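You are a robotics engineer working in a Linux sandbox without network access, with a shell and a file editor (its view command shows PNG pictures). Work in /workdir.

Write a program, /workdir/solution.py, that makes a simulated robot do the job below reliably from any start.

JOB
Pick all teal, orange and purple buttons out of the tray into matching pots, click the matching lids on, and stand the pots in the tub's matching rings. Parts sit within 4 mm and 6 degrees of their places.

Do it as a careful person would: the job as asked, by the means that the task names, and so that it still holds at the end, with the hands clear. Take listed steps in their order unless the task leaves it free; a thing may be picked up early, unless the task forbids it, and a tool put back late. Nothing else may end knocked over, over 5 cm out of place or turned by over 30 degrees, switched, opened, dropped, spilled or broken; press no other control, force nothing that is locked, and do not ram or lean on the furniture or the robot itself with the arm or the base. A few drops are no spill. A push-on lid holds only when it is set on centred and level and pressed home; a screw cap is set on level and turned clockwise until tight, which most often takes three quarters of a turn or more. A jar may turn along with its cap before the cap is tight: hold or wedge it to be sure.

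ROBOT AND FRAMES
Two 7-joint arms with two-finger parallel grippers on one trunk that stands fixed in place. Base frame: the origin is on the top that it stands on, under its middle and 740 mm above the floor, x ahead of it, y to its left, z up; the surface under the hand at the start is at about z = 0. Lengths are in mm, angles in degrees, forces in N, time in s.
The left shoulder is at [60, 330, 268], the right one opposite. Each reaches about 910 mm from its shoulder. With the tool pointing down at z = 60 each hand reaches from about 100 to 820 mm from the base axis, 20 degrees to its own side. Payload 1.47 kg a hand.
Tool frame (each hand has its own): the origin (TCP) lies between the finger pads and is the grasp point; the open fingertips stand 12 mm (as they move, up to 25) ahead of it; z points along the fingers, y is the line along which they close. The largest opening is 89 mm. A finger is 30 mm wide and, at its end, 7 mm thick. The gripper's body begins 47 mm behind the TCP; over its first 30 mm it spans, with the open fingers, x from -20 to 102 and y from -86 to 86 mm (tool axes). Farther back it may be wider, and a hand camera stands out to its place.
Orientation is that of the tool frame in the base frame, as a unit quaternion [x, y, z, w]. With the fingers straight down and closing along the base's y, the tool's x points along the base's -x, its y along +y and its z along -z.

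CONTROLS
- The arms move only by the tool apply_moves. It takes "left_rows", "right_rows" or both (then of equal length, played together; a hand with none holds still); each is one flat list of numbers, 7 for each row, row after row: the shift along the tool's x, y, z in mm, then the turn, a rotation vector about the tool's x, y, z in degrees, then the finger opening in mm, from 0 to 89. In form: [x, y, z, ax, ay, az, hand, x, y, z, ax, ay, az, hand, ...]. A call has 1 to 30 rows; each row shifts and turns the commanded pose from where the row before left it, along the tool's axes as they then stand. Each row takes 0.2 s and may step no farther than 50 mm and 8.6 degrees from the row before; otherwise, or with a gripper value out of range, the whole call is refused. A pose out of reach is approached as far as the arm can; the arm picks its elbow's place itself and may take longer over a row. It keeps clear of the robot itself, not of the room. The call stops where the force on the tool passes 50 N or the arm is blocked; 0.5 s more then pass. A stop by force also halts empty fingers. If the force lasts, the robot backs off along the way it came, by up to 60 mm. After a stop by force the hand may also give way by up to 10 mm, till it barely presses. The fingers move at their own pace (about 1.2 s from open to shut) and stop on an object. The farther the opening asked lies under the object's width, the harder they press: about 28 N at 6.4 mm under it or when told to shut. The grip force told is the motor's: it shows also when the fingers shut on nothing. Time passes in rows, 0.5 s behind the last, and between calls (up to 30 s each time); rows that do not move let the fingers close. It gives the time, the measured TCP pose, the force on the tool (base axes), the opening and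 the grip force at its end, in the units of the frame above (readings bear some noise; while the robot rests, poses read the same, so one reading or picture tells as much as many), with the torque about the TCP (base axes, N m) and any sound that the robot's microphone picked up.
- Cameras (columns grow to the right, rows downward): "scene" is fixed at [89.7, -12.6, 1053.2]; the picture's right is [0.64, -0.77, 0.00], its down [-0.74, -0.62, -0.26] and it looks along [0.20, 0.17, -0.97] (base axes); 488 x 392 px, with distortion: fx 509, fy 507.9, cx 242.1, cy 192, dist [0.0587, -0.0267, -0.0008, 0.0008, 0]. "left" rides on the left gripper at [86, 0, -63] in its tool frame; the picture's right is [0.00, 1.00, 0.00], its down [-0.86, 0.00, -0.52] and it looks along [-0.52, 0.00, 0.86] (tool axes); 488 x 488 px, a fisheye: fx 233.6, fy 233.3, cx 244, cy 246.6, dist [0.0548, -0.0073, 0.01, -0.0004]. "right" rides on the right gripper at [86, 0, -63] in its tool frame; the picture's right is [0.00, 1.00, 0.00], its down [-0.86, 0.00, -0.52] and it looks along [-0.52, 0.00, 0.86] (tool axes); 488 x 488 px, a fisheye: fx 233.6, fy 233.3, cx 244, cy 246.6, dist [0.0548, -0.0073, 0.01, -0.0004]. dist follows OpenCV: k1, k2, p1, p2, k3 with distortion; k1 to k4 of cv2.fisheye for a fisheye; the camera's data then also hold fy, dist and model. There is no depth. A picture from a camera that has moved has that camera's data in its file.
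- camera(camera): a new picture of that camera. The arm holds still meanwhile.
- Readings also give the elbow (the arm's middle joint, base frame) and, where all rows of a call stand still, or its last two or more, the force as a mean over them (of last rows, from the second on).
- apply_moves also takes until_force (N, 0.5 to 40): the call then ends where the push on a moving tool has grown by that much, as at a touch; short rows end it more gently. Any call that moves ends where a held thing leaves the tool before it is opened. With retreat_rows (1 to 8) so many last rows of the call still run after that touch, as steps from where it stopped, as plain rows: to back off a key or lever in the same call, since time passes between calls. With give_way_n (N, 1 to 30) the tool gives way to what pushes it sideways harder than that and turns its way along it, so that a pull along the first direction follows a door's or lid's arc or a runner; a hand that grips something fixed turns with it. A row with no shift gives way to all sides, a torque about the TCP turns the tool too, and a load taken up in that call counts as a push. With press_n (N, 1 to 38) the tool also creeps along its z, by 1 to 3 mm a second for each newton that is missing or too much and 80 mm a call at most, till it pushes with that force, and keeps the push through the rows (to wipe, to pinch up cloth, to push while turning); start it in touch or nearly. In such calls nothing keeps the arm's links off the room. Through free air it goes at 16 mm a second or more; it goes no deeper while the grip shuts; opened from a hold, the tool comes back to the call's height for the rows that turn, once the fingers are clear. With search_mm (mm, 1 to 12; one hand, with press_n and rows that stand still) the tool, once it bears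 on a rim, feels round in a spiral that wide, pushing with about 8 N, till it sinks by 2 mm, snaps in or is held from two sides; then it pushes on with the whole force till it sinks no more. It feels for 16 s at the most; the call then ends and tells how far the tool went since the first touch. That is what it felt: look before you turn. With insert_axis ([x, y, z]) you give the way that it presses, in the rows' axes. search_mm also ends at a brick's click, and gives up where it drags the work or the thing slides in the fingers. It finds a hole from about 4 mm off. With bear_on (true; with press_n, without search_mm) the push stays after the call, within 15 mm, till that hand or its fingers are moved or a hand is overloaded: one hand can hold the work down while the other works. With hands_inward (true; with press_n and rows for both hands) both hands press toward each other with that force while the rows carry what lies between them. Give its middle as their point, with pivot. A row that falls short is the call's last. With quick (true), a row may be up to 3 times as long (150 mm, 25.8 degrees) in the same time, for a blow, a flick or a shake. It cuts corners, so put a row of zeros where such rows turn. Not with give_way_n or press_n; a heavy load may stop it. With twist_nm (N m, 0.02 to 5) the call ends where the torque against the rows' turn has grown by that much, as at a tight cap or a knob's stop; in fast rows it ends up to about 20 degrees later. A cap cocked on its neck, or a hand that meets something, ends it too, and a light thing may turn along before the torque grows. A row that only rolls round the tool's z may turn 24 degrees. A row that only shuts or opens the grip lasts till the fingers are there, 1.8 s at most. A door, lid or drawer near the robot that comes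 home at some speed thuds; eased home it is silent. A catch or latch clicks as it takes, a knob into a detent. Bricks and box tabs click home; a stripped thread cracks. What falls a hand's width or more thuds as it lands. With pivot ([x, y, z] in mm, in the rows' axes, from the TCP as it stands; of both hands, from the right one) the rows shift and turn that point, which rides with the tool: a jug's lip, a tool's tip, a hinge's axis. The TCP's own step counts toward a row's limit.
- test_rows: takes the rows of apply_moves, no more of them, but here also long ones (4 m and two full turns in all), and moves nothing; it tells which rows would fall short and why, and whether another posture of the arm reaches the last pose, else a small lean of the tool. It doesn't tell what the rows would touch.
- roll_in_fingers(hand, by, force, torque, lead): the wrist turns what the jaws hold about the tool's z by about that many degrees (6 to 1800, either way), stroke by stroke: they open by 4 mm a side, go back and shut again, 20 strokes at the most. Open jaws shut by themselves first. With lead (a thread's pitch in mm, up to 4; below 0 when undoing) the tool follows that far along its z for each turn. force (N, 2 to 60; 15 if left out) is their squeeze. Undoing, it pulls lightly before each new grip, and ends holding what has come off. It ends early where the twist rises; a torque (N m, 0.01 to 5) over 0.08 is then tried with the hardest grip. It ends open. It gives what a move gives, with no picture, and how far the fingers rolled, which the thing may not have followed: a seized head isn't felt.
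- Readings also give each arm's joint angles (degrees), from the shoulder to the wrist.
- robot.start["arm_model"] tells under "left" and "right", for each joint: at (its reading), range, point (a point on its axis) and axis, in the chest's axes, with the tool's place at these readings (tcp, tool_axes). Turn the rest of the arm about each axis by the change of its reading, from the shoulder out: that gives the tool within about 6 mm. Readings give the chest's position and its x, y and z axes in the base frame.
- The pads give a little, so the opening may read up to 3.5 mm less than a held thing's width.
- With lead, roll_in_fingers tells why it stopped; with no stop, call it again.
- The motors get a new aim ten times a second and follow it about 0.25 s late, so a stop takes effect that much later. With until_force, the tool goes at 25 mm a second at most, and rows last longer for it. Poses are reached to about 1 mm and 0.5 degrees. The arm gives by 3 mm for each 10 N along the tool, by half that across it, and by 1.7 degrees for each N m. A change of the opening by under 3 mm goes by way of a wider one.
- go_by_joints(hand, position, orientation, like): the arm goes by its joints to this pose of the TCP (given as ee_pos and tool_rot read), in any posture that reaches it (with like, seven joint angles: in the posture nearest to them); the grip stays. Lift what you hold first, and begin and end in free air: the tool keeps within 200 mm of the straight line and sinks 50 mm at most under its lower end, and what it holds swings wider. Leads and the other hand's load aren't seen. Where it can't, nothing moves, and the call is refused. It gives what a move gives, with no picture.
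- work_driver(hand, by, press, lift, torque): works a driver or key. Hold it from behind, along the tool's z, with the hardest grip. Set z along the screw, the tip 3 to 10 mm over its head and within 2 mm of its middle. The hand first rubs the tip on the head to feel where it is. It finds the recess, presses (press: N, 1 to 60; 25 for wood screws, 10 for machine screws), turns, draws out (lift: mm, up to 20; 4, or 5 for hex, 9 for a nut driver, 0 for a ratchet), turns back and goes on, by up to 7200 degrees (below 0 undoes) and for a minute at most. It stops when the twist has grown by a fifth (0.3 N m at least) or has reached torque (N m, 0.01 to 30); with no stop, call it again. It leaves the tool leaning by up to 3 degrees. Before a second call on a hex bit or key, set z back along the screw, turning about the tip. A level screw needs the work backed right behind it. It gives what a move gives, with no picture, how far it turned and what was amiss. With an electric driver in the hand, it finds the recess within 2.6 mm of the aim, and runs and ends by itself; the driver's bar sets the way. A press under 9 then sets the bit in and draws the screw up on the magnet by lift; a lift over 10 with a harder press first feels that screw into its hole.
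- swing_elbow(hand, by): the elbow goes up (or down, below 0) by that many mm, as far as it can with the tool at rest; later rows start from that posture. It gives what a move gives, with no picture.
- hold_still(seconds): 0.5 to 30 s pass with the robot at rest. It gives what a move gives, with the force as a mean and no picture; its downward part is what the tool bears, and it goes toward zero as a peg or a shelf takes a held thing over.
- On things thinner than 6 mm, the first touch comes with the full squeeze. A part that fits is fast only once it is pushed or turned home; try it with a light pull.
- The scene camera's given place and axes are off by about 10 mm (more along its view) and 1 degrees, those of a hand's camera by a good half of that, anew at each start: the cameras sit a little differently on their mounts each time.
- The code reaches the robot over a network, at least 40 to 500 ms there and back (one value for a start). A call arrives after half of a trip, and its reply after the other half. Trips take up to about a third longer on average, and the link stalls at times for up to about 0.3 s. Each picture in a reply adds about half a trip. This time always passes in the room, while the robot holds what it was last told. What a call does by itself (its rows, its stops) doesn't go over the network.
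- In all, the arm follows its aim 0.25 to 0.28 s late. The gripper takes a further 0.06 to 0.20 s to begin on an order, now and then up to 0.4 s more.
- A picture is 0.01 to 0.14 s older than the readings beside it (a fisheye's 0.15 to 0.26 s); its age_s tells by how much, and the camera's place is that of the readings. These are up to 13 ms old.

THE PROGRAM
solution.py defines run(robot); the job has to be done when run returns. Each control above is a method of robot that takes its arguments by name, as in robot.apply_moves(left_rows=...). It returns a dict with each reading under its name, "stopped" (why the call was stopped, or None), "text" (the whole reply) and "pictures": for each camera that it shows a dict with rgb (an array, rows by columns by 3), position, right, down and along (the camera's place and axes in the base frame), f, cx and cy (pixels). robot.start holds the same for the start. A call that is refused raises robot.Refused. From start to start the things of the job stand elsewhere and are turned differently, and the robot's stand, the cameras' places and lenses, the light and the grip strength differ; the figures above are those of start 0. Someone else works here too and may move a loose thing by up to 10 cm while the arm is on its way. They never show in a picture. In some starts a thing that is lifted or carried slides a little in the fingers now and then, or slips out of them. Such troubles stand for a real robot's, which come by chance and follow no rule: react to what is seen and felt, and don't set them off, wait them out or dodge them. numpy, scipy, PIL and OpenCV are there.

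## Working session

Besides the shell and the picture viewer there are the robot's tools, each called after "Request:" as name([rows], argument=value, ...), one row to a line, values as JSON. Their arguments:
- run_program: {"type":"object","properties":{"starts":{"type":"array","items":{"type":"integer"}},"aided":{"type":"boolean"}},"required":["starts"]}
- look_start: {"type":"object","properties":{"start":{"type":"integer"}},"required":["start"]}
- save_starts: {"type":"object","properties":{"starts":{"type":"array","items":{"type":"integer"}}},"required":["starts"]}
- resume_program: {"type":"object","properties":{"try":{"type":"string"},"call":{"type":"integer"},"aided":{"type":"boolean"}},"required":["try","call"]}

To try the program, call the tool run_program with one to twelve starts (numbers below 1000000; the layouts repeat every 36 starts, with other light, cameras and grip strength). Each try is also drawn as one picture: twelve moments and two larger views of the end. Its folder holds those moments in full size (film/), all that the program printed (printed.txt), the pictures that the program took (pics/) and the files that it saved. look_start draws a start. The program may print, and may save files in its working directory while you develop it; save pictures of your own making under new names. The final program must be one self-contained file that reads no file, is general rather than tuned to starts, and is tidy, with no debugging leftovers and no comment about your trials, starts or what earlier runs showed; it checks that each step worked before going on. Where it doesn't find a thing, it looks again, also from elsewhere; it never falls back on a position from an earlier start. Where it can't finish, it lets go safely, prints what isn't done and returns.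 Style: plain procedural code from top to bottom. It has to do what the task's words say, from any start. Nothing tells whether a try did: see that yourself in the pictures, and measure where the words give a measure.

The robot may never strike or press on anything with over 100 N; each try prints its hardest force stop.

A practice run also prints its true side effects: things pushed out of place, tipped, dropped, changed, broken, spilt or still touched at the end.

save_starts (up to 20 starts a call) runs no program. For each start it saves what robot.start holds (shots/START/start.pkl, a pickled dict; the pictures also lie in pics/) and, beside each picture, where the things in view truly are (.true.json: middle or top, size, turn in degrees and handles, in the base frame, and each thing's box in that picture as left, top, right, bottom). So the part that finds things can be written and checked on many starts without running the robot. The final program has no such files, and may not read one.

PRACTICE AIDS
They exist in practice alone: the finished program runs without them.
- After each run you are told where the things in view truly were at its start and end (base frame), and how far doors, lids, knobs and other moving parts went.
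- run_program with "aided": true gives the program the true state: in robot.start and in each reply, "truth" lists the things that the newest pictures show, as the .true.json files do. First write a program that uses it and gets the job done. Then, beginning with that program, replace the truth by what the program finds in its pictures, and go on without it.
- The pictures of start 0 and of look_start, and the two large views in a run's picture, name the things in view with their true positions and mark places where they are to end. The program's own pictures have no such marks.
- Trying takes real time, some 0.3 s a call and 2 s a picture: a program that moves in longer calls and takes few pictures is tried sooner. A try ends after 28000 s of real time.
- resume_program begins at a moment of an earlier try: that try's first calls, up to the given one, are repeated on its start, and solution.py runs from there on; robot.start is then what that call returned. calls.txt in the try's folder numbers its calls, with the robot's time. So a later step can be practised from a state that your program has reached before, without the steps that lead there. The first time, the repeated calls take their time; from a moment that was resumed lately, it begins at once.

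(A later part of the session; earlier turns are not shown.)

```bash
cd /workdir && cat src/b_see.py
```

```text
# ---------------------------------------------------------------- pictures

def mount_view(view, mount):
    """Set a view's camera pose from the reported one and the mount's correction."""
    view["eye"] = view["told_eye"] + view["told_axes"] @ mount[:3]
    view["axes"] = view["told_axes"] @ Rotation.from_rotvec(mount[3:], degrees=True).as_matrix()


def lens(view, angle):
    q, k = np.minimum(angle * angle, 2.0), view["k"]
    return 1 + q * (k[0] + q * (k[1] + q * (k[2] + q * k[3])))


def project(view, points):
    d = (points - view["eye"]) @ view["axes"]
    off = length(d[..., :2]) + 1e-9
    angle = np.arctan2(off, d[..., 2])
    return view["c"] + view["f"] * d[..., :2] * (angle * lens(view, angle) / off)[..., None]


def rays(view, pixels):
    flat = (pixels - view["c"]) / view["f"]
    off = length(flat) + 1e-9
    angle = off
    for _ in range(8):
        angle = off / lens(view, angle)
    return at_height(flat * (np.sin(angle) / off)[..., None], np.cos(angle)) @ view["axes"].T


def on_level(view, pixels, z):
    d = rays(view, pixels)
    reach = (z - view["eye"][2]) / np.minimum(d[..., 2], -0.05)
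    return view["eye"][:2] + d[..., :2] * reach[..., None]


def sample(image, pixels):
    count = pixels.size // 2
    padded = np.zeros((count // 1000 + 1, 1000, 2), np.float32)
    padded.reshape(-1, 2)[:count] = pixels.reshape(-1, 2)
    return cv2.remap(image, padded, None, cv2.INTER_LINEAR).ravel()[:count].reshape(pixels.shape[:-1])


def in_sight(view, pixels):
    return sample(view["clear"], pixels) > 250


def mask_view(view, solids):
    """Mark the pixels that are hidden neither by the hand and its load nor by the tall solids."""
    rows, cols = view["grey"].shape
    pixels = grid(1.5, cols, 1.5, rows, 4).transpose(1, 0, 2)
    levels = np.arange(50, min(view["eye"][2], 320), 14)[:, None, None]
    tall = [s for s in solids if s["top"] > 50]
    hidden = (gap_to(tall, at_height(on_level(view, pixels, levels), levels)) < 0).any(0)
    hidden |= (length(pixels - view["c"]) > 258) | (pixels[..., 1] > 0.83 * rows)
    hidden = cv2.resize(hidden.astype(np.uint8), (cols, rows), interpolation=cv2.INTER_NEAREST)
    for part in view["own"]:
        cv2.fillConvexPoly(hidden, cv2.convexHull(project(view, part).astype(np.int32)), 1)
    view["clear"] = 255 - 255 * cv2.dilate(hidden, np.ones((9, 9), np.uint8))


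def balanced(rgb):
    """A picture without the camera's colour cast, which the pale surfaces seen so far reveal."""
    pixels = rgb[:300:3, ::3].reshape(-1, 3)
    top = pixels.max(1)
    pale = pixels[(top > 60) & (top < 250) & (pixels.min(1) > 0.62 * top)]
    if len(pale) > 500:
        world["casts"].append(np.median(pale / pale.mean(1, keepdims=True), 0))
    cast = np.median(world["casts"] or [np.ones(3, np.float32)], 0)
    return np.minimum(rgb / cast, 255 / cast.max())


def make_view(picture, hand, own):
    """A picture with its camera, and how strongly each pixel bears each paint."""
    raw = np.asarray(picture["rgb"], np.float32)
    rgb = balanced(raw)
    axes = np.array([picture["right"], picture["down"], picture["along"]], float).T
    view = {"hand": hand, "own": own, "told_eye": np.array(picture["position"], float),
            "told_axes": Rotation.from_matrix(axes).as_matrix(), "k": picture["dist"],
            "f": np.array([picture["f"], picture["fy"]]),
            "c": np.array([picture["cx"], picture["cy"]]), "grey": rgb.mean(2)}
    hue = cv2.cvtColor(rgb / 255, cv2.COLOR_RGB2HSV)[..., 0]
    top, glare = rgb.max(2), raw.max(2)
    saturation = (top - rgb.min(2)) / (top + 6)
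    # Where the picture is too bright, paints look pale and orange looks yellow.
    saturation *= 1 + 0.4 * np.clip((glare - 235) / 17, 0, 1)
    hue[(glare > 238) & (hue > 30) & (hue < 62)] = 30
    for colour, (middle, window, usual) in PAINT.items():
        view[colour] = np.clip(2 * (1.3 - np.abs(hue - middle) / window), 0, 1) * saturation / usual
    view["black"] = np.clip((95 - top) / 50, 0, 1) * (saturation < 0.4)
    mount_view(view, world["mount"].get(hand, np.zeros(6)))
    mask_view(view, world["fixed"])
    return view


# ---------------------------------------------------------------- finding things

# With x toward the camera: points that a thing's paint covers, and points that it leaves free.
PATTERN = {
    "button": (np.vstack([arc(2, 8, 120), arc(6, 7, 45)]), arc(17, 7, 30)),
    "lid": (np.vstack([arc(12, 10.5, 60), arc(25, 10.5, 20)]),
            np.vstack([arc(36, 0, 20, 80), arc(36, 10.5, 20, 80, 180)])),
    "closed": (np.vstack([arc(12, 45.5, 60), arc(25, 45.5, 20)]), arc(35, 45.5, 11, 110, 180)),
    "ring": (arc(32.1, RING_TOP, 12), np.vstack([arc(20, RING_TOP, 30), arc(40, RING_TOP, 30)])),
    "pot": (np.vstack([arc(27, 22, 11, 55), arc(27, 28.5, 11, 55)]),
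            np.vstack([arc(27, 7, 11, 55), arc(27, 42, 11, 55)]))}
# One painted point of each kind: how far toward the camera from its middle, and how high.
ANCHOR = {"button": (0, 7), "lid": (0, 10.5), "closed": (0, 45.5), "ring": (32.1, RING_TOP),
          "pot": (27, 27)}
# Arcs of the paint's outline, with 1 where the paint lies inside the arc and -1 where outside.
OUTLINE = {
    "button": [(arc(9.3, 5.5, 10, 80), 1), (arc(9.3, 10, 10, 80, 180), 1)],
    "lid": [(arc(29.3, 0, 5, 80), 1), (arc(29.3, 10.5, 5, 85, 180), 1)],
    "closed": [(arc(29.3, 45.5, 5, 95, 180), 1)],
    "ring": [(arc(34.5, RING_TOP, 6), 1), (arc(29.7, RING_TOP, 6), -1)],
    "pot": [(arc(27, 15, 3, 54), 1), (arc(27, 35, 3, 54), -1)]}


def facing(view, xy, points, floor):
    toward = view["eye"][:2] - xy
    toward = (toward / (length(toward)[..., None] + 1e-9))[..., None, :]
    across = toward[..., ::-1] * (-1, 1)
    return at_height(xy[..., None, :] + points[:, :1] * toward + points[:, 1:2] * across,
                     points[:, 2] + np.asarray(floor)[..., None])


def match(view, kind, colour, xy, floor=0, share=0.75):
    """How well such a thing at xy fits a view, and the weight that this view deserves there."""
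    off = length(view["eye"][:2] - xy)
    slant = np.degrees(np.arctan2(off, view["eye"][2] - ANCHOR[kind][1]))
    seen = (slant < 66) & (slant > (22 if kind == "pot" else -1))
    gain, means = 4 if kind == "pot" else 2.5, []
    for points in PATTERN[kind]:
        pixels = project(view, facing(view, xy, points, floor))
        ok = in_sight(view, pixels)
        painted = np.clip(gain * sample(view[colour], pixels) - 0.6, 0, 1)
        means.append((painted * ok).sum(-1) / np.maximum(ok.sum(-1), 1))
        seen = seen & (ok.mean(-1) > share)
    # Buttons are easily hidden from the side, so for them the steep views count far more.
    weight = (300 / np.hypot(off, view["eye"][2])) ** (6 if kind == "button" else 1)
    return means[0] - means[1], seen * weight


def agreement(views, kind, colour, xy, floor=0):
    """The views' mean fit of such a thing at xy, and how many of them see that place."""
    fits, weights = np.array([match(v, kind, colour, xy, floor) for v in views]).swapaxes(0, 1)
    return (fits * weights).sum(0) / (weights.sum(0) + 1e-12), (weights > 0).sum(0)


def peaks(places, scores, least, apart):
    best = []
    for i in np.argsort(-scores):
        if scores[i] < least:
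            break
        if all(length(places[i] - xy) > apart for xy, _ in best):
            best.append((places[i], scores[i]))
    return best


def on_bench(xy):
    x, y = xy[..., 0], xy[..., 1]
    return (x > BENCH[0]) & (x < BENCH[1]) & (y > BENCH[2]) & (y < BENCH[3])


def spot(view, kind, colour, least):
    """Places where one view shows such a thing, the best first."""
    pixels = np.argwhere((view[colour] > 0.35) & (view["clear"] > 0))[:, ::-1].astype(float)
    forward, z = ANCHOR[kind]
    xy = on_level(view, pixels, z)
    xy = xy - forward * unit(bearing(view["eye"][:2] - xy))
    xy = 2 * np.unique(np.round(xy[on_bench(xy)] / 2), axis=0)
    if not len(xy):
        return []
    fit, weight = match(view, kind, colour, xy)
    return peaks(xy, fit * (weight > 0), least, 14 if kind == "button" else 30)


def search(views, kind, colour, least):
    """Places where the views agree on such a thing, the best first."""
    seeds = [hit for view in views for hit in spot(view, kind, colour, 0.4)]
    if not seeds:
        return []
    seeds = peaks(np.array([xy for xy, _ in seeds]), np.array([fit for _, fit in seeds]), 0, 5)
    xy = np.vstack([xy + grid(-4, 4, -4, 4, 2).reshape(-1, 2) for xy, _ in seeds])
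    fit, count = agreement(views, kind, colour, xy, floor_under(kind, xy))
    return peaks(xy, fit - 0.1 * (count < min(2, len(views))), least, 14 if kind == "button" else 30)


def edge_points(view, kind, colour, xy, floor, reach):
    """Pixels on the paint's outline near where it is expected: column, row, height, radius."""
    steps = np.arange(-reach - 1, reach + 1.01, 0.25)
    found = []
    for points, side in OUTLINE[kind]:
        radius = length(points[0, :2])
        points = facing(view, xy, points, floor)
        outward = at_height((points[:, :2] - xy) / radius, 0)
        pixels = project(view, points[:, None] + outward[:, None] * steps[:, None])
        paint = sample(view[colour], pixels)
        drop = side * (paint[:, :-8] - paint[:, 8:])
        steepest = drop.max(1, keepdims=True)
        near = np.abs(np.arange(drop.shape[1]) - drop.argmax(1)[:, None]) <= 6
        weight = np.clip(drop - 0.6 * steepest, 0, None) * near
        off = (weight * steps[4:-4]).sum(1) / (weight.sum(1) + 1e-9)
        ok = in_sight(view, pixels).all(1) & (steepest[:, 0] > 0.2) & (np.abs(off) < reach - 0.3)
        edge = project(view, points + outward * off[:, None])
        found.append(np.c_[edge, points[:, 2], np.full(len(points), radius)][ok])
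    return np.vstack(found)


def refine(views, kind, colour, xy, floor=0):
    """The middle of a thing from its outline, and the share of the outline that bears it out."""
    views = [v for v in views if match(v, kind, colour, xy, floor, 0.2)[1] > 0]
    share = 0
    for reach in (5, 4, 2.5):
        edges = [edge_points(v, kind, colour, xy, floor, reach) for v in views]
        if sum(map(len, edges)) < 12:
            return xy, 0
        points = np.vstack([on_level(v, e[:, :2], e[:, 2]) for v, e in zip(views, edges)])
        radii = np.vstack(edges)[:, 3]
        fit = least_squares(lambda c: length(points - c) - radii, xy, loss="cauchy", f_scale=0.8)
        xy = fit.x
        share = (np.abs(fit.fun) < 1.2).sum() / (len(views) * sum(len(p) for p, _ in OUTLINE[kind]))
    return xy, share


def slide_along(view, arcs, colour, xy, floor, way):
    """How far along a way from xy an outline fits best, and how well its worst arc fits there."""
    shifts = np.arange(-10, 10.1, 0.25)
    fits = []
    for points, side in arcs:
        outward = 1.3 * side * points * (1, 1, 0) / length(points[0, :2])
        inner, outer = (project(view, facing(view, xy + shifts[:, None] * way, edge, floor))
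                        for edge in (points - outward, points + outward))
        ok = in_sight(view, inner) & in_sight(view, outer)
        drop = np.clip(sample(view[colour], inner) - sample(view[colour], outer), 0, 0.7)
        fits.append((drop * ok).sum(1) / np.maximum(ok.sum(1), 1))
    total = np.prod(np.add(fits, 0.02), 0)
    weight = np.clip(total - 0.7 * total.max(), 1e-9, None) * (np.abs(shifts - shifts[total.argmax()]) < 3)
    return weight @ shifts / weight.sum(), np.min(fits, 0)[total.argmax()]


def calibrate(views):
    """Fit the camera's mount so that all views agree on the three rings. True if that worked."""
    hand, sightings, rings = views[0]["hand"], [], []
    for i, colour in enumerate(ORDER):
        hits = [(v, xy) for v in views for xy, _ in spot(v, "ring", colour, 0.45)[:1]]
        if len(hits) < 2:
            return False
        rings.append(np.median([xy for _, xy in hits], axis=0))
        sightings += [(v, i, colour, xy) for v, xy in hits if length(xy - rings[i]) < 30]

    def residuals(x, edges):
        for view in views:
            mount_view(view, x[:6])
        middles = x[6:12].reshape(3, 2)
        spacing = np.sort(length(middles - np.roll(middles, 1, 0))) - RING_PITCH * np.array([1, 1, 2])
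        terms = [x[:3] / 20, x[3:6] / 2, np.tile(spacing, 40)]
        for view, i, e in edges:
            off = length(on_level(view, e[:, :2], e[:, 2]) - middles[i]) - e[:, 3]
            scale = 250 / length(view["eye"] - at_height(middles[i], RING_TOP))
            terms.append(off * scale - x[12 + i] * np.sign(e[:, 3] - 32))
        return np.concatenate(terms)

    # The unknowns: the mount, the rings' middles and how much wider each ring's paint looks.
    x = np.r_[world["mount"].get(hand, np.zeros(6)), np.ravel(rings), 0, 0, 0]
    for reach in (4, 2):
        edges = [(v, i, edge_points(v, "ring", colour, xy, 0, reach)) for v, i, colour, xy in sightings]
        x = least_squares(residuals, x, loss="soft_l1", f_scale=0.4, args=(edges,)).x
        misfit = np.median(np.abs(residuals(x, edges)))
        sightings = [(v, i, colour, x[6 + 2 * i:8 + 2 * i]) for v in views for i, colour in enumerate(ORDER)
                     if match(v, "ring", colour, x[6 + 2 * i:8 + 2 * i])[1] > 0]
    log("calibrate", hand, x[:6].round(1), "misfit", round(misfit, 2), len(sightings))  #D
    if misfit > 0.5:
        return False
    world["mount"][hand] = x[:6]
    world["rings"] = dict(zip(ORDER, x[6:12].reshape(3, 2)))
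    return True


# ---------------------------------------------------------------- the room

def feature_cloud(views):
    """Points in space on which at least three views agree."""
    sift, features, cloud = cv2.SIFT_create(contrastThreshold=0.015, edgeThreshold=12), [], []
    for view in views:
        large = cv2.resize(view["grey"].astype(np.uint8), None, fx=2, fy=2, interpolation=cv2.INTER_CUBIC)
        keys, marks = sift.detectAndCompute(large, cv2.resize(view["clear"], large.shape[::-1]))
        if len(keys) > 5:
            pixels = np.array([key.pt for key in keys]) / 2 - 0.375
            features.append((view["eye"], rays(view, pixels), np.sqrt(marks / marks.sum(1, keepdims=True))))
    for eye, own, own_marks in features:
        depths = []
        for other_eye, other, other_marks in features:
            shift = other_eye - eye
            if not 30 < length(shift) < 330:
                continue
            normal = np.cross(shift, own)
            likeness = own_marks @ other_marks.T
            on_line = likeness * (np.abs(normal @ other.T) < 0.006 * length(normal)[:, None])
            partner = other[on_line.argmax(1)]
            cosine = (own * partner).sum(1)
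            depth = (own @ shift - cosine * (partner @ shift)) / (1 - cosine ** 2 + 1e-9)
            ok = (on_line.max(1) > np.maximum(0.85, likeness.max(1) - 0.03)) & (depth > 60) & (cosine < 0.99)
            depths.append(np.where(ok, depth, np.nan))
        if len(depths) > 1:
            depths = np.sort(np.array(depths).T, 1)
            same = np.diff(depths, axis=1) < 0.03 * depths[:, 1:]
            depth = depths[np.arange(len(own)), same.argmax(1)]
            cloud.append((eye + own * depth[:, None])[same.any(1)])
    return np.vstack(cloud + [np.zeros((0, 3))])


def find_card(views):
    """The instruction card that leans back behind the tub, as a list of solids."""
    cloud = feature_cloud(views)
    cloud = cloud[(cloud[:, 2] > 28) & (cloud[:, 2] < 300) & (cloud[:, 0] < BENCH[1])]
    cloud = cloud[cloud[:, 0] > np.mean([xy[0] for xy in world["rings"].values()])]
    if len(cloud) < 40:
        return []
    best = (0,)
    for turn, slope in product(np.arange(-30, 31, 2), np.arange(0.1, 0.7, 0.04)):
        foot = np.sort(cloud[:, :2] @ unit(turn) - slope * cloud[:, 2])
        count = np.searchsorted(foot, foot + 8) - np.arange(len(foot))
        best = max(best, (count.max() - abs(turn) / 10, turn, slope, foot[count.argmax()] + 4))
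    _, turn, slope, foot = best
    on_card = np.abs(cloud[:, :2] @ unit(turn) - slope * cloud[:, 2] - foot) < 5
    inside = np.median(cloud[on_card, :2] @ unit(turn + 90))
    # Its upright lines tell where it begins.
    face = grid(25, 150, inside - 400, inside + 400, 1)
    places = (foot + slope * face[..., :1]) * unit(turn) + face[..., 1:] * unit(turn + 90)
    shade = minimum_filter1d(np.median(overhead(views, places, face[..., 0], ridges), 0), 5)
    right = face[0, np.argmin(sum(shade[line:line + 380] for line in CARD_LINES)), 1]
    middle = (foot + 95) * unit(turn) + (right + CARD_WIDTH / 2) * unit(turn + 90)
    log("panel", on_card.sum(), "turn", turn, "slope", round(slope, 2), "foot", round(foot), round(right), round(right + CARD_WIDTH))  #D
    return [solid(middle, 280, 0, (100, CARD_WIDTH / 2 + 7), turn, slope)]


def overhead(views, places, z, feature):
    """The weighted mean over the views of a feature, on a grid of places at height z."""
    total, weights = 0, 1e-12
    for view in views:
        pixels = project(view, at_height(places, z))
        ok = cv2.erode(in_sight(view, pixels).astype(np.uint8), np.ones((9, 9), np.uint8))
        weight = ok / (1 + (length(places - view["eye"][:2]) / 250) ** 4)
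        total, weights = total + weight * feature(view, pixels), weights + weight
    return (total / weights).astype(np.float32)


def ridges(view, pixels):
    shade = np.log(sample(view["grey"], pixels) + 20)
    return np.clip(shade - cv2.GaussianBlur(shade, (0, 0), 2.5), -0.12, 0.12)


def find_displays(views):
    """The wooden sample blocks and stands, as solids; also those that only reach onto the bench."""
    places = grid(*np.add(BENCH, (0, 0, -60, 130)), 1.5)
    paint = {colour: overhead(views, places, 10, lambda view, pixels: sample(view[colour], pixels))
             for colour in PAINT}
    # Wood passes for orange; the samples on it join its parts.
    blobs, wood = (cv2.morphologyEx(mask.astype(np.uint8), cv2.MORPH_OPEN, np.ones((7, 7), np.uint8))
                   for mask in (binary_fill_holes(sum(paint.values()) > 0.32), paint["orange"] > 0.32))
    labels = cv2.connectedComponents(blobs)[1]
    solids = []
    for label in np.unique(labels[wood > 0]):
        points = places[(labels == label) & (wood > 0)].astype(np.float32)
        middle, size, turn = cv2.minAreaRect(points)
        deep, wide = np.ptp(points, axis=0)
        if max(size) > 130 and min(size) > 26:
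            solids.append(solid(middle, 24, 2, np.array(size) / 2, turn))
            log("board", np.round(middle), np.round(size), round(turn))  #D
        elif wide > 90 and wide > 3 * deep:
            # A narrow bar is the foot of a sample stand, with a shade card lying before it.
            turn = (turn + 45) % 90 - 45
            solids.append(solid(middle + 88 * unit(turn), 280, 0, (100, wide / 2 + 12), turn, 0.5))
            solids.append(solid(middle - 138 * unit(turn), 15, 2, (108, wide / 2 + 12), turn))
            log("stand", np.round(middle), np.round(size), round(turn))  #D
    return solids


def find_tray(views):
    """The tray, from the bright line of its rim."""
    places = grid(*BENCH, 1.5)
    ridge = overhead(views, places, TRAY_TOP - 1, ridges)
    best = (-1,)
    for turn in np.arange(-90, 90, 1.5):
        rim = solid((0, 0), 99, 10, np.array(TRAY_HALF) - 10, turn)
        kernel = np.abs(gap_to([rim], at_height(grid(-150, 150, -150, 150, 1.5), 0))) < 1.3
        kernel = kernel.astype(np.float32) / kernel.sum()
        fit = cv2.filter2D(ridge, -1, kernel, borderType=cv2.BORDER_CONSTANT)
        best = max(best, (fit.max(), turn, fit.argmax()))
    log("tray", places.reshape(-1, 2)[best[2]], best[:2])  #D
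    return solid(places.reshape(-1, 2)[best[2]], TRAY_TOP, 0, TRAY_HALF, best[1])


def map_room(views):
    """Find what stays where it is: the instruction card, the sample displays and the tray."""
    for find in (find_card, find_displays):
        world["fixed"] += find(views)
        for view in views:
            mask_view(view, world["fixed"])
    world["tray"] = find_tray(views)


def map_plain(views):
    """Note the places where the bench is bare, once the loose things are gone."""
    places = grid(*BENCH, 1.5)
    busy = cv2.blur(overhead(views, places, 5, lambda v, p: np.abs(ridges(v, p))), (5, 5)) > 0.022
    for thing in world["things"]:
        busy &= length(places - thing["xy"]) > SIZE[thing["kind"]][0] + 22
    clear = 1.5 * cv2.distanceTransform(1 - busy.astype(np.uint8), cv2.DIST_L2, 5)
    world["plain"] = places[::4, ::4][clear[::4, ::4] > 34]


def tub():
    ends = sorted(world["rings"].values(), key=lambda xy: xy[1])
    return solid(np.mean(ends, 0), 24, 0, (122, 49), bearing(ends[2] - ends[0]))


def floor_under(kind, xy):
    """The height of the surface on which such a thing at xy stands."""
    points = at_height(xy, 0)
    floor = np.zeros(points.shape[:-1])
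    if kind != "ring" and "tray" in world:
        floor += TRAY_FLOOR * (gap_to([world["tray"]], points) < 0)
        in_ring = np.min([length(xy - ring) for ring in world["rings"].values()], 0) < 22
        floor += np.where(in_ring, RING_FLOOR, RING_TOP) * (gap_to([tub()], points) < 0)
    return floor


def body(thing, padding=0):
    radius, top = SIZE[thing["kind"]]
    return solid(thing["xy"], floor_under(thing["kind"], thing["xy"]) + top, radius + padding)


def obstacles(*spared):
    """All solids on the bench, but for the spared things."""
    if "tray" not in world:
        return world["fixed"]
    tray = world["tray"]
    turn = bearing(tray["axes"][:, 0])
    solids = world["fixed"] + [tub()]
    for side, (far, wide) in enumerate([TRAY_HALF, TRAY_HALF[::-1]] * 2):
        way = turn + 90 * side
        solids.append(solid(tray["xy"] + far * unit(way), TRAY_TOP, 2, (0, wide), way))
    return solids + [body(thing) for thing in world["things"] if not any(thing is other for other in spared)]
```

Request:
run_program(starts=[422,458,494,412,448,418,427,431,409,426])

```text
start 422: the program ran to its end; ended at 703 s after 519 calls; force stops 0; side effects: none; picture: runs/039_start422/film.png
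truly, at the start (base frame, mm): order tub middle [445.0, 120.0, 12.0], turned -90.0 degrees; teal button pot middle [370.0, 341.0, 21.0], turned -85.0 degrees; teal coat button middle [478.0, -46.0, 7.0], turned 46.0 degrees; teal coat button middle [229.0, 278.0, 7.0], turned -7.0 degrees; teal coat button middle [96.0, 135.0, 7.0], turned 79.0 degrees; teal coat button middle [374.0, -64.0, 7.0], turned -121.0 degrees; orange button pot middle [541.0, 289.0, 21.0], turned 99.0 degrees; orange coat button middle [336.0, 40.0, 11.0], turned -74.0 degrees; orange coat button middle [219.0, 329.0, 7.0], turned -89.0 degrees; orange coat button middle [373.0, -149.0, 7.0], turned 116.0 degrees; orange coat button middle [153.0, 324.0, 7.0], turned -167.0 degrees; purple button pot middle [288.0, 312.0, 21.0], turned -92.0 degrees; purple coat button middle [200.0, 156.0, 7.0], turned 12.0 degrees; purple coat button middle [191.0, -52.0, 7.0], turned -83.0 degrees; purple coat button middle [236.0, -119.0, 7.0], turned -26.0 degrees; teal snap lid middle [285.0, -58.0, 5.0], turned 89.0 degrees
truly, at the end (base frame, mm): order tub middle [446.0, 120.0, 12.0], turned -90.0 degrees; teal button pot middle [446.0, 194.0, 24.0], turned -106.0 degrees; orange button pot middle [446.0, 121.0, 24.0], turned 56.0 degrees; purple button pot middle [446.0, 47.0, 24.0], turned -63.0 degrees; teal snap lid middle [446.0, 194.0, 43.0], turned 110.0 degrees; orange snap lid middle [446.0, 121.0, 43.0], turned 12.0 degrees; purple snap lid middle [446.0, 47.0, 43.0], turned 5.0 degrees; medium teal button middle [261.0, 474.0, 14.0], turned 90.0 degrees; small teal button middle [261.0, 416.0, 14.0], turned 90.0 degrees; large black button middle [317.0, 474.0, 14.0], turned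 90.0 degrees; large orange button middle [317.0, 416.0, 14.0], turned 90.0 degrees; button block middle [345.0, 445.0, 6.0], turned -90.0 degrees; small black button middle [373.0, 474.0, 14.0], turned 90.0 degrees; small orange button middle [373.0, 416.0, 14.0], turned 90.0 degrees; small pink button middle [429.0, 474.0, 14.0], turned 90.0 degrees; empty shade card middle [335.0, 650.0, 7.0], turned -90.0 degrees
Looking again: the fingers missed the teal button
Done.

start 458: the program ran to its end; ended at 709 s after 446 calls; force stops 0; side effects: none; picture: runs/039_start458/film.png
truly, at the start (base frame, mm): order tub middle [445.0, 120.0, 12.0], turned -90.0 degrees; teal button pot middle [370.0, 341.0, 21.0], turned -85.0 degrees; teal coat button middle [478.0, -46.0, 7.0], turned 46.0 degrees; teal coat button middle [229.0, 278.0, 7.0], turned -7.0 degrees; teal coat button middle [96.0, 135.0, 7.0], turned 79.0 degrees; teal coat button middle [374.0, -64.0, 7.0], turned -121.0 degrees; orange button pot middle [541.0, 289.0, 21.0], turned 99.0 degrees; orange coat button middle [336.0, 40.0, 11.0], turned -74.0 degrees; orange coat button middle [219.0, 329.0, 7.0], turned -89.0 degrees; orange coat button middle [373.0, -149.0, 7.0], turned 116.0 degrees; orange coat button middle [153.0, 324.0, 7.0], turned -167.0 degrees; purple button pot middle [288.0, 312.0, 21.0], turned -92.0 degrees; purple coat button middle [200.0, 156.0, 7.0], turned 12.0 degrees; purple coat button middle [191.0, -52.0, 7.0], turned -83.0 degrees; purple coat button middle [236.0, -119.0, 7.0], turned -26.0 degrees; teal snap lid middle [285.0, -58.0, 5.0], turned 89.0 degrees
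truly, at the end (base frame, mm): order tub middle [445.0, 120.0, 12.0], turned -90.0 degrees; teal button pot middle [445.0, 194.0, 24.0], turned -106.0 degrees; orange button pot middle [445.0, 119.0, 24.0], turned 56.0 degrees; purple button pot middle [445.0, 46.0, 24.0], turned -54.0 degrees; teal snap lid middle [445.0, 194.0, 43.0], turned 109.0 degrees; orange snap lid middle [445.0, 119.0, 43.0], turned 13.0 degrees; purple snap lid middle [445.0, 46.0, 43.0], turned 15.0 degrees; medium teal button middle [261.0, 474.0, 14.0], turned 90.0 degrees; small teal button middle [261.0, 416.0, 14.0], turned 90.0 degrees; large black button middle [317.0, 474.0, 14.0], turned 90.0 degrees; large orange button middle [317.0, 416.0, 14.0], turned 90.0 degrees; button block middle [345.0, 445.0, 6.0], turned -90.0 degrees; small black button middle [373.0, 474.0, 14.0], turned 90.0 degrees; small orange button middle [373.0, 416.0, 14.0], turned 90.0 degrees; small pink button middle [429.0, 474.0, 14.0], turned 90.0 degrees; empty shade card middle [335.0, 650.0, 7.0], turned -90.0 degrees
Done.

start 494: the program ran to its end; ended at 582 s after 440 calls; force stops 0; side effects: none; picture: runs/039_start494/film.png
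truly, at the start (base frame, mm): order tub middle [445.0, 120.0, 12.0], turned -90.0 degrees; teal button pot middle [370.0, 341.0, 21.0], turned -85.0 degrees; teal coat button middle [478.0, -46.0, 7.0], turned 46.0 degrees; teal coat button middle [229.0, 278.0, 7.0], turned -7.0 degrees; teal coat button middle [96.0, 135.0, 7.0], turned 79.0 degrees; teal coat button middle [374.0, -64.0, 7.0], turned -121.0 degrees; orange button pot middle [541.0, 289.0, 21.0], turned 99.0 degrees; orange coat button middle [336.0, 40.0, 11.0], turned -74.0 degrees; orange coat button middle [219.0, 329.0, 7.0], turned -89.0 degrees; orange coat button middle [373.0, -149.0, 7.0], turned 116.0 degrees; orange coat button middle [153.0, 324.0, 7.0], turned -167.0 degrees; purple button pot middle [288.0, 312.0, 21.0], turned -92.0 degrees; purple coat button middle [200.0, 156.0, 7.0], turned 12.0 degrees; purple coat button middle [191.0, -52.0, 7.0], turned -83.0 degrees; purple coat button middle [236.0, -119.0, 7.0], turned -26.0 degrees; teal snap lid middle [285.0, -58.0, 5.0], turned 89.0 degrees
truly, at the end (base frame, mm): order tub middle [449.0, 121.0, 12.0], turned -92.0 degrees; teal button pot middle [451.0, 196.0, 24.0], turned -108.0 degrees; orange button pot middle [450.0, 121.0, 24.0], turned 54.0 degrees; purple button pot middle [446.0, 48.0, 24.0], turned -51.0 degrees; teal snap lid middle [451.0, 196.0, 43.0], turned 99.0 degrees; orange snap lid middle [450.0, 121.0, 43.0], turned 10.0 degrees; purple snap lid middle [446.0, 48.0, 43.0], turned -3.0 degrees; medium teal button middle [261.0, 474.0, 14.0], turned 90.0 degrees; small teal button middle [261.0, 416.0, 14.0], turned 90.0 degrees; large black button middle [317.0, 474.0, 14.0], turned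 90.0 degrees; large orange button middle [317.0, 416.0, 14.0], turned 90.0 degrees; button block middle [345.0, 445.0, 6.0], turned -90.0 degrees; small black button middle [373.0, 474.0, 14.0], turned 90.0 degrees; small orange button middle [373.0, 416.0, 14.0], turned 90.0 degrees; small pink button middle [429.0, 474.0, 14.0], turned 90.0 degrees; empty shade card middle [335.0, 650.0, 7.0], turned -90.0 degrees
Done.

start 412: the program ran to its end; ended at 599 s after 442 calls; force stops 0; side effects: none; picture: runs/039_start412/film.png
truly, at the start (base frame, mm): order tub middle [445.0, 120.0, 12.0], turned -90.0 degrees; teal button pot middle [374.0, 305.0, 21.0], turned -93.0 degrees; teal coat button middle [315.0, 14.0, 11.0], turned 20.0 degrees; teal coat button middle [141.0, 106.0, 7.0], turned 112.0 degrees; teal coat button middle [372.0, -55.0, 7.0], turned -114.0 degrees; teal coat button middle [442.0, 280.0, 7.0], turned 97.0 degrees; orange button pot middle [475.0, 347.0, 21.0], turned -86.0 degrees; orange coat button middle [248.0, -45.0, 7.0], turned 12.0 degrees; orange coat button middle [123.0, 13.0, 7.0], turned -108.0 degrees; orange coat button middle [157.0, 153.0, 7.0], turned -94.0 degrees; orange coat button middle [148.0, 57.0, 7.0], turned -72.0 degrees; purple button pot middle [291.0, 330.0, 21.0], turned -64.0 degrees; purple coat button middle [157.0, 273.0, 7.0], turned -111.0 degrees; purple coat button middle [149.0, 319.0, 7.0], turned -124.0 degrees; purple coat button middle [340.0, 112.0, 11.0], turned 75.0 degrees; teal snap lid middle [286.0, -157.0, 5.0], turned -62.0 degrees
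truly, at the end (base frame, mm): order tub middle [444.0, 121.0, 12.0], turned -90.0 degrees; teal button pot middle [443.0, 195.0, 24.0], turned -108.0 degrees; orange button pot middle [444.0, 120.0, 24.0], turned -118.0 degrees; purple button pot middle [443.0, 47.0, 24.0], turned -98.0 degrees; teal snap lid middle [443.0, 195.0, 43.0], turned -16.0 degrees; orange snap lid middle [444.0, 120.0, 43.0], turned -168.0 degrees; purple snap lid middle [443.0, 47.0, 43.0], turned -97.0 degrees; medium teal button middle [261.0, 474.0, 14.0], turned 90.0 degrees; small teal button middle [261.0, 416.0, 14.0], turned 90.0 degrees; large black button middle [317.0, 474.0, 14.0], turned 90.0 degrees; large orange button middle [317.0, 416.0, 14.0], turned 90.0 degrees; button block middle [345.0, 445.0, 6.0], turned -90.0 degrees; small black button middle [373.0, 474.0, 14.0], turned 90.0 degrees; small orange button middle [373.0, 416.0, 14.0], turned 90.0 degrees; small pink button middle [429.0, 474.0, 14.0], turned 90.0 degrees; empty shade card middle [335.0, 650.0, 7.0], turned -90.0 degrees
Done.

start 448: the program ran to its end; ended at 723 s after 499 calls; force stops 0; side effects: none; picture: runs/039_start448/film.png
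truly, at the start (base frame, mm): order tub middle [445.0, 120.0, 12.0], turned -90.0 degrees; teal button pot middle [374.0, 305.0, 21.0], turned -93.0 degrees; teal coat button middle [315.0, 14.0, 11.0], turned 20.0 degrees; teal coat button middle [141.0, 106.0, 7.0], turned 112.0 degrees; teal coat button middle [372.0, -55.0, 7.0], turned -114.0 degrees; teal coat button middle [442.0, 280.0, 7.0], turned 97.0 degrees; orange button pot middle [475.0, 347.0, 21.0], turned -86.0 degrees; orange coat button middle [248.0, -45.0, 7.0], turned 12.0 degrees; orange coat button middle [123.0, 13.0, 7.0], turned -108.0 degrees; orange coat button middle [157.0, 153.0, 7.0], turned -94.0 degrees; orange coat button middle [148.0, 57.0, 7.0], turned -72.0 degrees; purple button pot middle [291.0, 330.0, 21.0], turned -64.0 degrees; purple coat button middle [157.0, 273.0, 7.0], turned -111.0 degrees; purple coat button middle [149.0, 319.0, 7.0], turned -124.0 degrees; purple coat button middle [340.0, 112.0, 11.0], turned 75.0 degrees; teal snap lid middle [286.0, -157.0, 5.0], turned -62.0 degrees
truly, at the end (base frame, mm): order tub middle [441.0, 122.0, 12.0], turned -90.0 degrees; teal button pot middle [441.0, 196.0, 24.0], turned -109.0 degrees; orange button pot middle [441.0, 123.0, 24.0], turned -118.0 degrees; purple button pot middle [440.0, 48.0, 24.0], turned -100.0 degrees; teal snap lid middle [441.0, 196.0, 43.0], turned -17.0 degrees; orange snap lid middle [441.0, 123.0, 43.0], turned -169.0 degrees; purple snap lid middle [440.0, 48.0, 43.0], turned -96.0 degrees; medium teal button middle [261.0, 474.0, 14.0], turned 90.0 degrees; small teal button middle [261.0, 416.0, 14.0], turned 90.0 degrees; large black button middle [317.0, 474.0, 14.0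], turned 90.0 degrees; large orange button middle [317.0, 416.0, 14.0], turned 90.0 degrees; button block middle [345.0, 445.0, 6.0], turned -90.0 degrees; small black button middle [373.0, 474.0, 14.0], turned 90.0 degrees; small orange button middle [373.0, 416.0, 14.0], turned 90.0 degrees; small pink button middle [429.0, 474.0, 14.0], turned 90.0 degrees; empty shade card middle [335.0, 650.0, 7.0], turned -90.0 degrees
Looking again: the fingers missed the purple button
Done.

start 418: the program ran to its end; ended at 762 s after 514 calls; force stops 0; side effects: none; picture: runs/039_start418/film.png
truly, at the start (base frame, mm): order tub middle [440.0, 170.0, 12.0], turned -91.0 degrees; teal button pot middle [362.0, 357.0, 21.0], turned -172.0 degrees; teal coat button middle [327.0, 111.0, 11.0], turned 125.0 degrees; teal coat button middle [356.0, -44.0, 7.0], turned -37.0 degrees; teal coat button middle [488.0, 323.0, 7.0], turned -50.0 degrees; teal coat button middle [174.0, 107.0, 7.0], turned 176.0 degrees; orange button pot middle [472.0, 396.0, 21.0], turned 22.0 degrees; orange coat button middle [194.0, 354.0, 7.0], turned 1.0 degrees; orange coat button middle [340.0, 23.0, 7.0], turned 85.0 degrees; orange coat button middle [276.0, 0.0, 7.0], turned -56.0 degrees; orange coat button middle [244.0, 175.0, 11.0], turned -1.0 degrees; purple button pot middle [271.0, 384.0, 21.0], turned -79.0 degrees; purple coat button middle [232.0, 69.0, 11.0], turned -146.0 degrees; purple coat button middle [130.0, 27.0, 7.0], turned -178.0 degrees; purple coat button middle [149.0, 281.0, 7.0], turned 167.0 degrees; teal snap lid middle [272.0, -101.0, 5.0], turned -16.0 degrees
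truly, at the end (base frame, mm): order tub middle [440.0, 170.0, 12.0], turned -91.0 degrees; teal button pot middle [442.0, 244.0, 24.0], turned 170.0 degrees; orange button pot middle [440.0, 170.0, 24.0], turned -10.0 degrees; purple button pot middle [438.0, 96.0, 24.0], turned -76.0 degrees; teal snap lid middle [442.0, 244.0, 43.0], turned 74.0 degrees; orange snap lid middle [440.0, 170.0, 43.0], turned -26.0 degrees; purple snap lid middle [438.0, 96.0, 43.0], turned -7.0 degrees; small teal button middle [261.0, 466.0, 14.0], turned 90.0 degrees; medium teal button middle [261.0, 524.0, 14.0], turned 90.0 degrees; large orange button middle [317.0, 466.0, 14.0], turned 90.0 degrees; large black button middle [317.0, 524.0, 14.0], turned 90.0 degrees; button block middle [345.0, 495.0, 6.0], turned -90.0 degrees; small orange button middle [373.0, 466.0, 14.0], turned 90.0 degrees; small black button middle [373.0, 524.0, 14.0], turned 90.0 degrees; small pink button middle [429.0, 524.0, 14.0], turned 90.0 degrees; pink coat button middle [248.0, 255.0, 11.0], turned 90.0 degrees
Looking again: the arm was stopped: stopped in row 1 (left hand): the held thing left the tool; the commanded pose is now the measured one
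Done.

start 427: the program ran to its end; ended at 591 s after 443 calls; force stops 0; side effects: none; picture: runs/039_start427/film.png
truly, at the start (base frame, mm): order tub middle [437.0, 124.0, 12.0], turned -89.0 degrees; teal button pot middle [382.0, 340.0, 21.0], turned -98.0 degrees; teal coat button middle [164.0, -73.0, 7.0], turned 52.0 degrees; teal coat button middle [500.0, -176.0, 7.0], turned -67.0 degrees; teal coat button middle [269.0, 256.0, 7.0], turned -67.0 degrees; teal coat button middle [228.0, -128.0, 7.0], turned 88.0 degrees; orange button pot middle [502.0, 375.0, 21.0], turned 10.0 degrees; orange coat button middle [97.0, 243.0, 7.0], turned 145.0 degrees; orange coat button middle [356.0, 78.0, 11.0], turned -42.0 degrees; orange coat button middle [285.0, -173.0, 7.0], turned -40.0 degrees; orange coat button middle [150.0, 249.0, 7.0], turned 80.0 degrees; purple button pot middle [290.0, 317.0, 21.0], turned -107.0 degrees; purple coat button middle [192.0, 232.0, 7.0], turned 123.0 degrees; purple coat button middle [275.0, 20.0, 11.0], turned 172.0 degrees; purple coat button middle [143.0, 110.0, 7.0], turned 139.0 degrees; teal snap lid middle [373.0, -68.0, 5.0], turned -78.0 degrees
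truly, at the end (base frame, mm): order tub middle [437.0, 124.0, 12.0], turned -89.0 degrees; teal button pot middle [436.0, 197.0, 24.0], turned -119.0 degrees; orange button pot middle [437.0, 123.0, 24.0], turned -34.0 degrees; purple button pot middle [439.0, 49.0, 24.0], turned -139.0 degrees; teal snap lid middle [436.0, 197.0, 43.0], turned -46.0 degrees; orange snap lid middle [437.0, 123.0, 43.0], turned -30.0 degrees; purple snap lid middle [439.0, 49.0, 43.0], turned 71.0 degrees; medium teal button middle [261.0, 474.0, 14.0], turned 90.0 degrees; small teal button middle [261.0, 416.0, 14.0], turned 90.0 degrees; large black button middle [317.0, 474.0, 14.0], turned 90.0 degrees; large orange button middle [317.0, 416.0, 14.0], turned 90.0 degrees; button block middle [345.0, 445.0, 6.0], turned -90.0 degrees; small black button middle [373.0, 474.0, 14.0], turned 90.0 degrees; small orange button middle [373.0, 416.0, 14.0], turned 90.0 degrees; small pink button middle [429.0, 474.0, 14.0], turned 90.0 degrees; empty shade card middle [335.0, 650.0, 7.0], turned -90.0 degrees
Done.

start 431: the program ran to its end; ended at 712 s after 501 calls; force stops 0; side effects: none; picture: runs/039_start431/film.png
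truly, at the start (base frame, mm): order tub middle [440.0, 127.0, 12.0], turned -92.0 degrees; teal button pot middle [356.0, 316.0, 21.0], turned -99.0 degrees; teal coat button middle [342.0, 204.0, 11.0], turned 167.0 degrees; teal coat button middle [311.0, -189.0, 7.0], turned 137.0 degrees; teal coat button middle [255.0, 255.0, 7.0], turned 133.0 degrees; teal coat button middle [356.0, -149.0, 7.0], turned -88.0 degrees; orange button pot middle [449.0, 328.0, 21.0], turned 41.0 degrees; orange coat button middle [180.0, 111.0, 7.0], turned 173.0 degrees; orange coat button middle [390.0, -102.0, 7.0], turned -148.0 degrees; orange coat button middle [132.0, 238.0, 7.0], turned 157.0 degrees; orange coat button middle [178.0, 280.0, 7.0], turned 108.0 degrees; purple button pot middle [279.0, 329.0, 21.0], turned -178.0 degrees; purple coat button middle [221.0, 315.0, 7.0], turned -87.0 degrees; purple coat button middle [251.0, 98.0, 11.0], turned -77.0 degrees; purple coat button middle [168.0, 52.0, 7.0], turned -55.0 degrees; teal snap lid middle [274.0, -66.0, 5.0], turned 87.0 degrees
truly, at the end (base frame, mm): order tub middle [440.0, 127.0, 12.0], turned -92.0 degrees; teal button pot middle [443.0, 201.0, 24.0], turned -114.0 degrees; orange button pot middle [440.0, 125.0, 24.0], turned 13.0 degrees; purple button pot middle [436.0, 52.0, 24.0], turned 106.0 degrees; teal snap lid middle [443.0, 201.0, 43.0], turned 150.0 degrees; orange snap lid middle [440.0, 125.0, 43.0], turned -44.0 degrees; purple snap lid middle [436.0, 52.0, 43.0], turned -43.0 degrees; medium teal button middle [261.0, 474.0, 14.0], turned 90.0 degrees; small teal button middle [261.0, 416.0, 14.0], turned 90.0 degrees; large black button middle [317.0, 474.0, 14.0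], turned 90.0 degrees; large orange button middle [317.0, 416.0, 14.0], turned 90.0 degrees; button block middle [345.0, 445.0, 6.0], turned -90.0 degrees; small black button middle [373.0, 474.0, 14.0], turned 90.0 degrees; small orange button middle [373.0, 416.0, 14.0], turned 90.0 degrees; small pink button middle [429.0, 474.0, 14.0], turned 90.0 degrees; empty shade card middle [335.0, 650.0, 7.0], turned -90.0 degrees
Looking again: the arm was stopped: stopped in row 3 (left hand): the held thing left the tool; the commanded pose is now the measured one
Done.

start 409: the program ran to its end; ended at 584 s after 428 calls; force stops 0; side effects: none; picture: runs/039_start409/film.png
truly, at the start (base frame, mm): order tub middle [445.0, 120.0, 12.0], turned -90.0 degrees; teal button pot middle [374.0, 344.0, 21.0], turned -92.0 degrees; teal coat button middle [300.0, 26.0, 11.0], turned 2.0 degrees; teal coat button middle [427.0, -152.0, 7.0], turned -85.0 degrees; teal coat button middle [329.0, 79.0, 11.0], turned -166.0 degrees; teal coat button middle [494.0, -148.0, 7.0], turned 174.0 degrees; orange button pot middle [464.0, 317.0, 21.0], turned -94.0 degrees; orange coat button middle [351.0, 11.0, 11.0], turned -107.0 degrees; orange coat button middle [216.0, 338.0, 7.0], turned -88.0 degrees; orange coat button middle [249.0, 69.0, 11.0], turned 109.0 degrees; orange coat button middle [206.0, -126.0, 7.0], turned -18.0 degrees; purple button pot middle [284.0, 340.0, 21.0], turned -79.0 degrees; purple coat button middle [129.0, 209.0, 7.0], turned 87.0 degrees; purple coat button middle [165.0, 57.0, 7.0], turned 22.0 degrees; purple coat button middle [175.0, 127.0, 7.0], turned -25.0 degrees; teal snap lid middle [273.0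, -85.0, 5.0], turned 94.0 degrees
truly, at the end (base frame, mm): order tub middle [445.0, 120.0, 12.0], turned -90.0 degrees; teal button pot middle [445.0, 194.0, 24.0], turned -114.0 degrees; orange button pot middle [445.0, 120.0, 24.0], turned -81.0 degrees; purple button pot middle [445.0, 47.0, 24.0], turned -108.0 degrees; teal snap lid middle [445.0, 194.0, 43.0], turned 137.0 degrees; orange snap lid middle [445.0, 120.0, 43.0], turned 77.0 degrees; purple snap lid middle [445.0, 47.0, 43.0], turned -86.0 degrees; medium teal button middle [261.0, 474.0, 14.0], turned 90.0 degrees; small teal button middle [261.0, 416.0, 14.0], turned 90.0 degrees; large black button middle [317.0, 474.0, 14.0], turned 90.0 degrees; large orange button middle [317.0, 416.0, 14.0], turned 90.0 degrees; button block middle [345.0, 445.0, 6.0], turned -90.0 degrees; small black button middle [373.0, 474.0, 14.0], turned 90.0 degrees; small orange button middle [373.0, 416.0, 14.0], turned 90.0 degrees; small pink button middle [429.0, 474.0, 14.0], turned 90.0 degrees; empty shade card middle [335.0, 650.0, 7.0], turned -90.0 degrees
Done.

start 426: the program ran to its end; ended at 539 s after 430 calls; force stops 0; side effects: none; picture: runs/039_start426/film.png
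truly, at the start (base frame, mm): order tub middle [445.0, 120.0, 12.0], turned -90.0 degrees; teal button pot middle [379.0, 350.0, 21.0], turned -87.0 degrees; teal coat button middle [142.0, 120.0, 7.0], turned -52.0 degrees; teal coat button middle [227.0, -41.0, 7.0], turned -43.0 degrees; teal coat button middle [223.0, 137.0, 11.0], turned 105.0 degrees; teal coat button middle [291.0, 188.0, 11.0], turned -168.0 degrees; orange button pot middle [465.0, 299.0, 21.0], turned -169.0 degrees; orange coat button middle [250.0, -183.0, 7.0], turned 161.0 degrees; orange coat button middle [359.0, 279.0, 7.0], turned 123.0 degrees; orange coat button middle [356.0, 15.0, 11.0], turned 49.0 degrees; orange coat button middle [471.0, -46.0, 7.0], turned -128.0 degrees; purple button pot middle [287.0, 292.0, 21.0], turned -89.0 degrees; purple coat button middle [232.0, 30.0, 11.0], turned 77.0 degrees; purple coat button middle [157.0, 267.0, 7.0], turned -137.0 degrees; purple coat button middle [240.0, 81.0, 11.0], turned -25.0 degrees; teal snap lid middle [497.0, -159.0, 5.0], turned 0.0 degrees
truly, at the end (base frame, mm): order tub middle [445.0, 120.0, 12.0], turned -90.0 degrees; teal button pot middle [444.0, 194.0, 24.0], turned -110.0 degrees; orange button pot middle [446.0, 120.0, 24.0], turned 166.0 degrees; purple button pot middle [444.0, 47.0, 24.0], turned -115.0 degrees; teal snap lid middle [444.0, 194.0, 43.0], turned 28.0 degrees; orange snap lid middle [446.0, 120.0, 43.0], turned -67.0 degrees; purple snap lid middle [444.0, 47.0, 43.0], turned 119.0 degrees; medium teal button middle [261.0, 474.0, 14.0], turned 90.0 degrees; small teal button middle [261.0, 416.0, 14.0], turned 90.0 degrees; large black button middle [317.0, 474.0, 14.0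], turned 90.0 degrees; large orange button middle [317.0, 416.0, 14.0], turned 90.0 degrees; button block middle [345.0, 445.0, 6.0], turned -90.0 degrees; small black button middle [373.0, 474.0, 14.0], turned 90.0 degrees; small orange button middle [373.0, 416.0, 14.0], turned 90.0 degrees; small pink button middle [429.0, 474.0, 14.0], turned 90.0 degrees; empty shade card middle [335.0, 650.0, 7.0], turned -90.0 degrees
Done.
```

```bash
cd /workdir && python3 summ.py 039
```

```text
== 039_start409 real 836 s
   calibrate left [ 1.1  0.1  3.1 -0.2  0.5 -0.1] misfit 0.13 24 | panel 1320 turn 2 slope 0.58 foot 519 -124 300
   lids ['0.1s', '-0.0s', '0.0s'] rings ['0.3', '-0.3', '0.1'] searches 3 refused 0 setdown 0 surveys 3
   |j| max [ 83  72  54 178  45  88 147] room min 4.5
   
   584 Done.
== 039_start412 real 866 s
   calibrate left [ 3.   1.4 -1.3 -0.2  0.1 -0.9] misfit 0.14 24 | panel 1161 turn -2 slope 0.58 foot 513 -104 320
   lids ['0.4s', '0.1s', '0.1s'] rings ['0.5', '-0.0', '-0.0'] searches 1 refused 0 setdown 1 surveys 3
   |j| max [ 67  59  57 178  26  83 150] room min 6.3
   
   598 Done.
== 039_start418 real 1084 s
   calibrate left [-3.   4.  -0.2 -0.7  0.3  0.2] misfit 0.11 23 | panel 930 turn 0 slope 0.58 foot 527 -43 381
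   lids ['-0.1s', '0.2s', '0.1s'] rings ['0.1', '0.1', '-0.2'] searches 3 refused 2 setdown 2 surveys 4
   |j| max [ 67  60  66 179  50  84 162] room min 0.4
   
   246 Looking again: the arm was stopped: stopped in row 1 (left hand): the held thing left the tool; the commanded pose is now the measured one
   761 Done.
== 039_start422 real 959 s
   calibrate left [-1.3 -0.7 -0.1  0.5 -0.3 -0.7] misfit 0.16 24 | panel 637 turn 0 slope 0.58 foot 522 -188 236
   lids ['0.3s', '0.0s', '0.3s'] rings ['0.1', '0.2', '-0.0'] searches 1 refused 0 setdown 1 surveys 4
   |j| max [ 57  60  61 178  36  84 148] room min 2.4
   
   323 Looking again: the fingers missed the teal button
   702 Done.
== 039_start426 real 813 s
   calibrate left [-2.3 -2.1 -0.7 -0.4  0.2  0.1] misfit 0.16 24 | panel 500 turn 0 slope 0.58 foot 528 -92 332
   lids ['0.3s', '-0.2s', '0.1s'] rings ['0.3', '0.2', '0.1'] searches 3 refused 0 setdown 0 surveys 3
   |j| max [ 72  58  57 178  35  81 150] room min 3.2
   
   539 Done.
== 039_start427 real 878 s
   calibrate left [-1.9  5.5 -4.7 -0.   0.   0.2] misfit 0.13 24 | panel 1400 turn 0 slope 0.58 foot 511 -100 324
   lids ['-0.0s', '0.3s', '-0.3s'] rings ['0.3', '-0.1', '0.1'] searches 2 refused 0 setdown 0 surveys 3
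   |j| max [ 67  70  57 178  44  86 149] room min 4.0
   
   591 Done.
== 039_start431 real 947 s
   calibrate left [ 2.2  4.  -7.2  0.5 -0.1 -0.3] misfit 0.15 25 | panel 965 turn -2 slope 0.54 foot 514 20 444
   lids ['-0.1s', '-0.0s', '-0.2s'] rings ['0.2', '0.0', '0.0'] searches 2 refused 0 setdown 1 surveys 4
   |j| max [ 55  68  57 180  42  84 148] room min 2.1
   
   195 Looking again: the arm was stopped: stopped in row 3 (left hand): the held thing left the tool; the commanded pose is now the measured one
   712 Done.
== 039_start448 real 1046 s
   calibrate left [ 1.7  4.   1.  -0.2 -0.3  0.5] misfit 0.15 24 | panel 883 turn -2 slope 0.58 foot 512 -104 320
   lids ['0.1s', '4.5s', '1.5s'] rings ['0.2', '0.1', '3.8'] searches 1 refused 0 setdown 1 surveys 4
   |j| max [ 58  59  54 177  42  84 146] room min 6.9
   
   144 Looking again: the fingers missed the purple button
   723 Done.
== 039_start458 real 910 s
   calibrate left [-0.8  4.9  6.5  0.  -0.  -0.2] misfit 0.12 24 | panel 797 turn 0 slope 0.58 foot 522 -188 236
   lids ['0.1s', '0.1s', '0.1s'] rings ['0.0', '-0.0', '-0.1'] searches 3 refused 0 setdown 1 surveys 3
   |j| max [ 57  57  52 178  29  81 147] room min 1.6
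   
   708 Done.
== 039_start494 real 900 s
   calibrate left [ 2.7  1.6 -7.6  0.2 -0.3  0.2] misfit 0.16 24 | panel 1080 turn 0 slope 0.58 foot 522 -188 236
   lids ['0.3s', '0.2s', '0.1s'] rings ['0.3', '0.3', '0.1'] searches 4 refused 0 setdown 1 surveys 3
   |j| max [ 65  61  54 178  28  83 147] room min 2.8
   
   582 Done.
```

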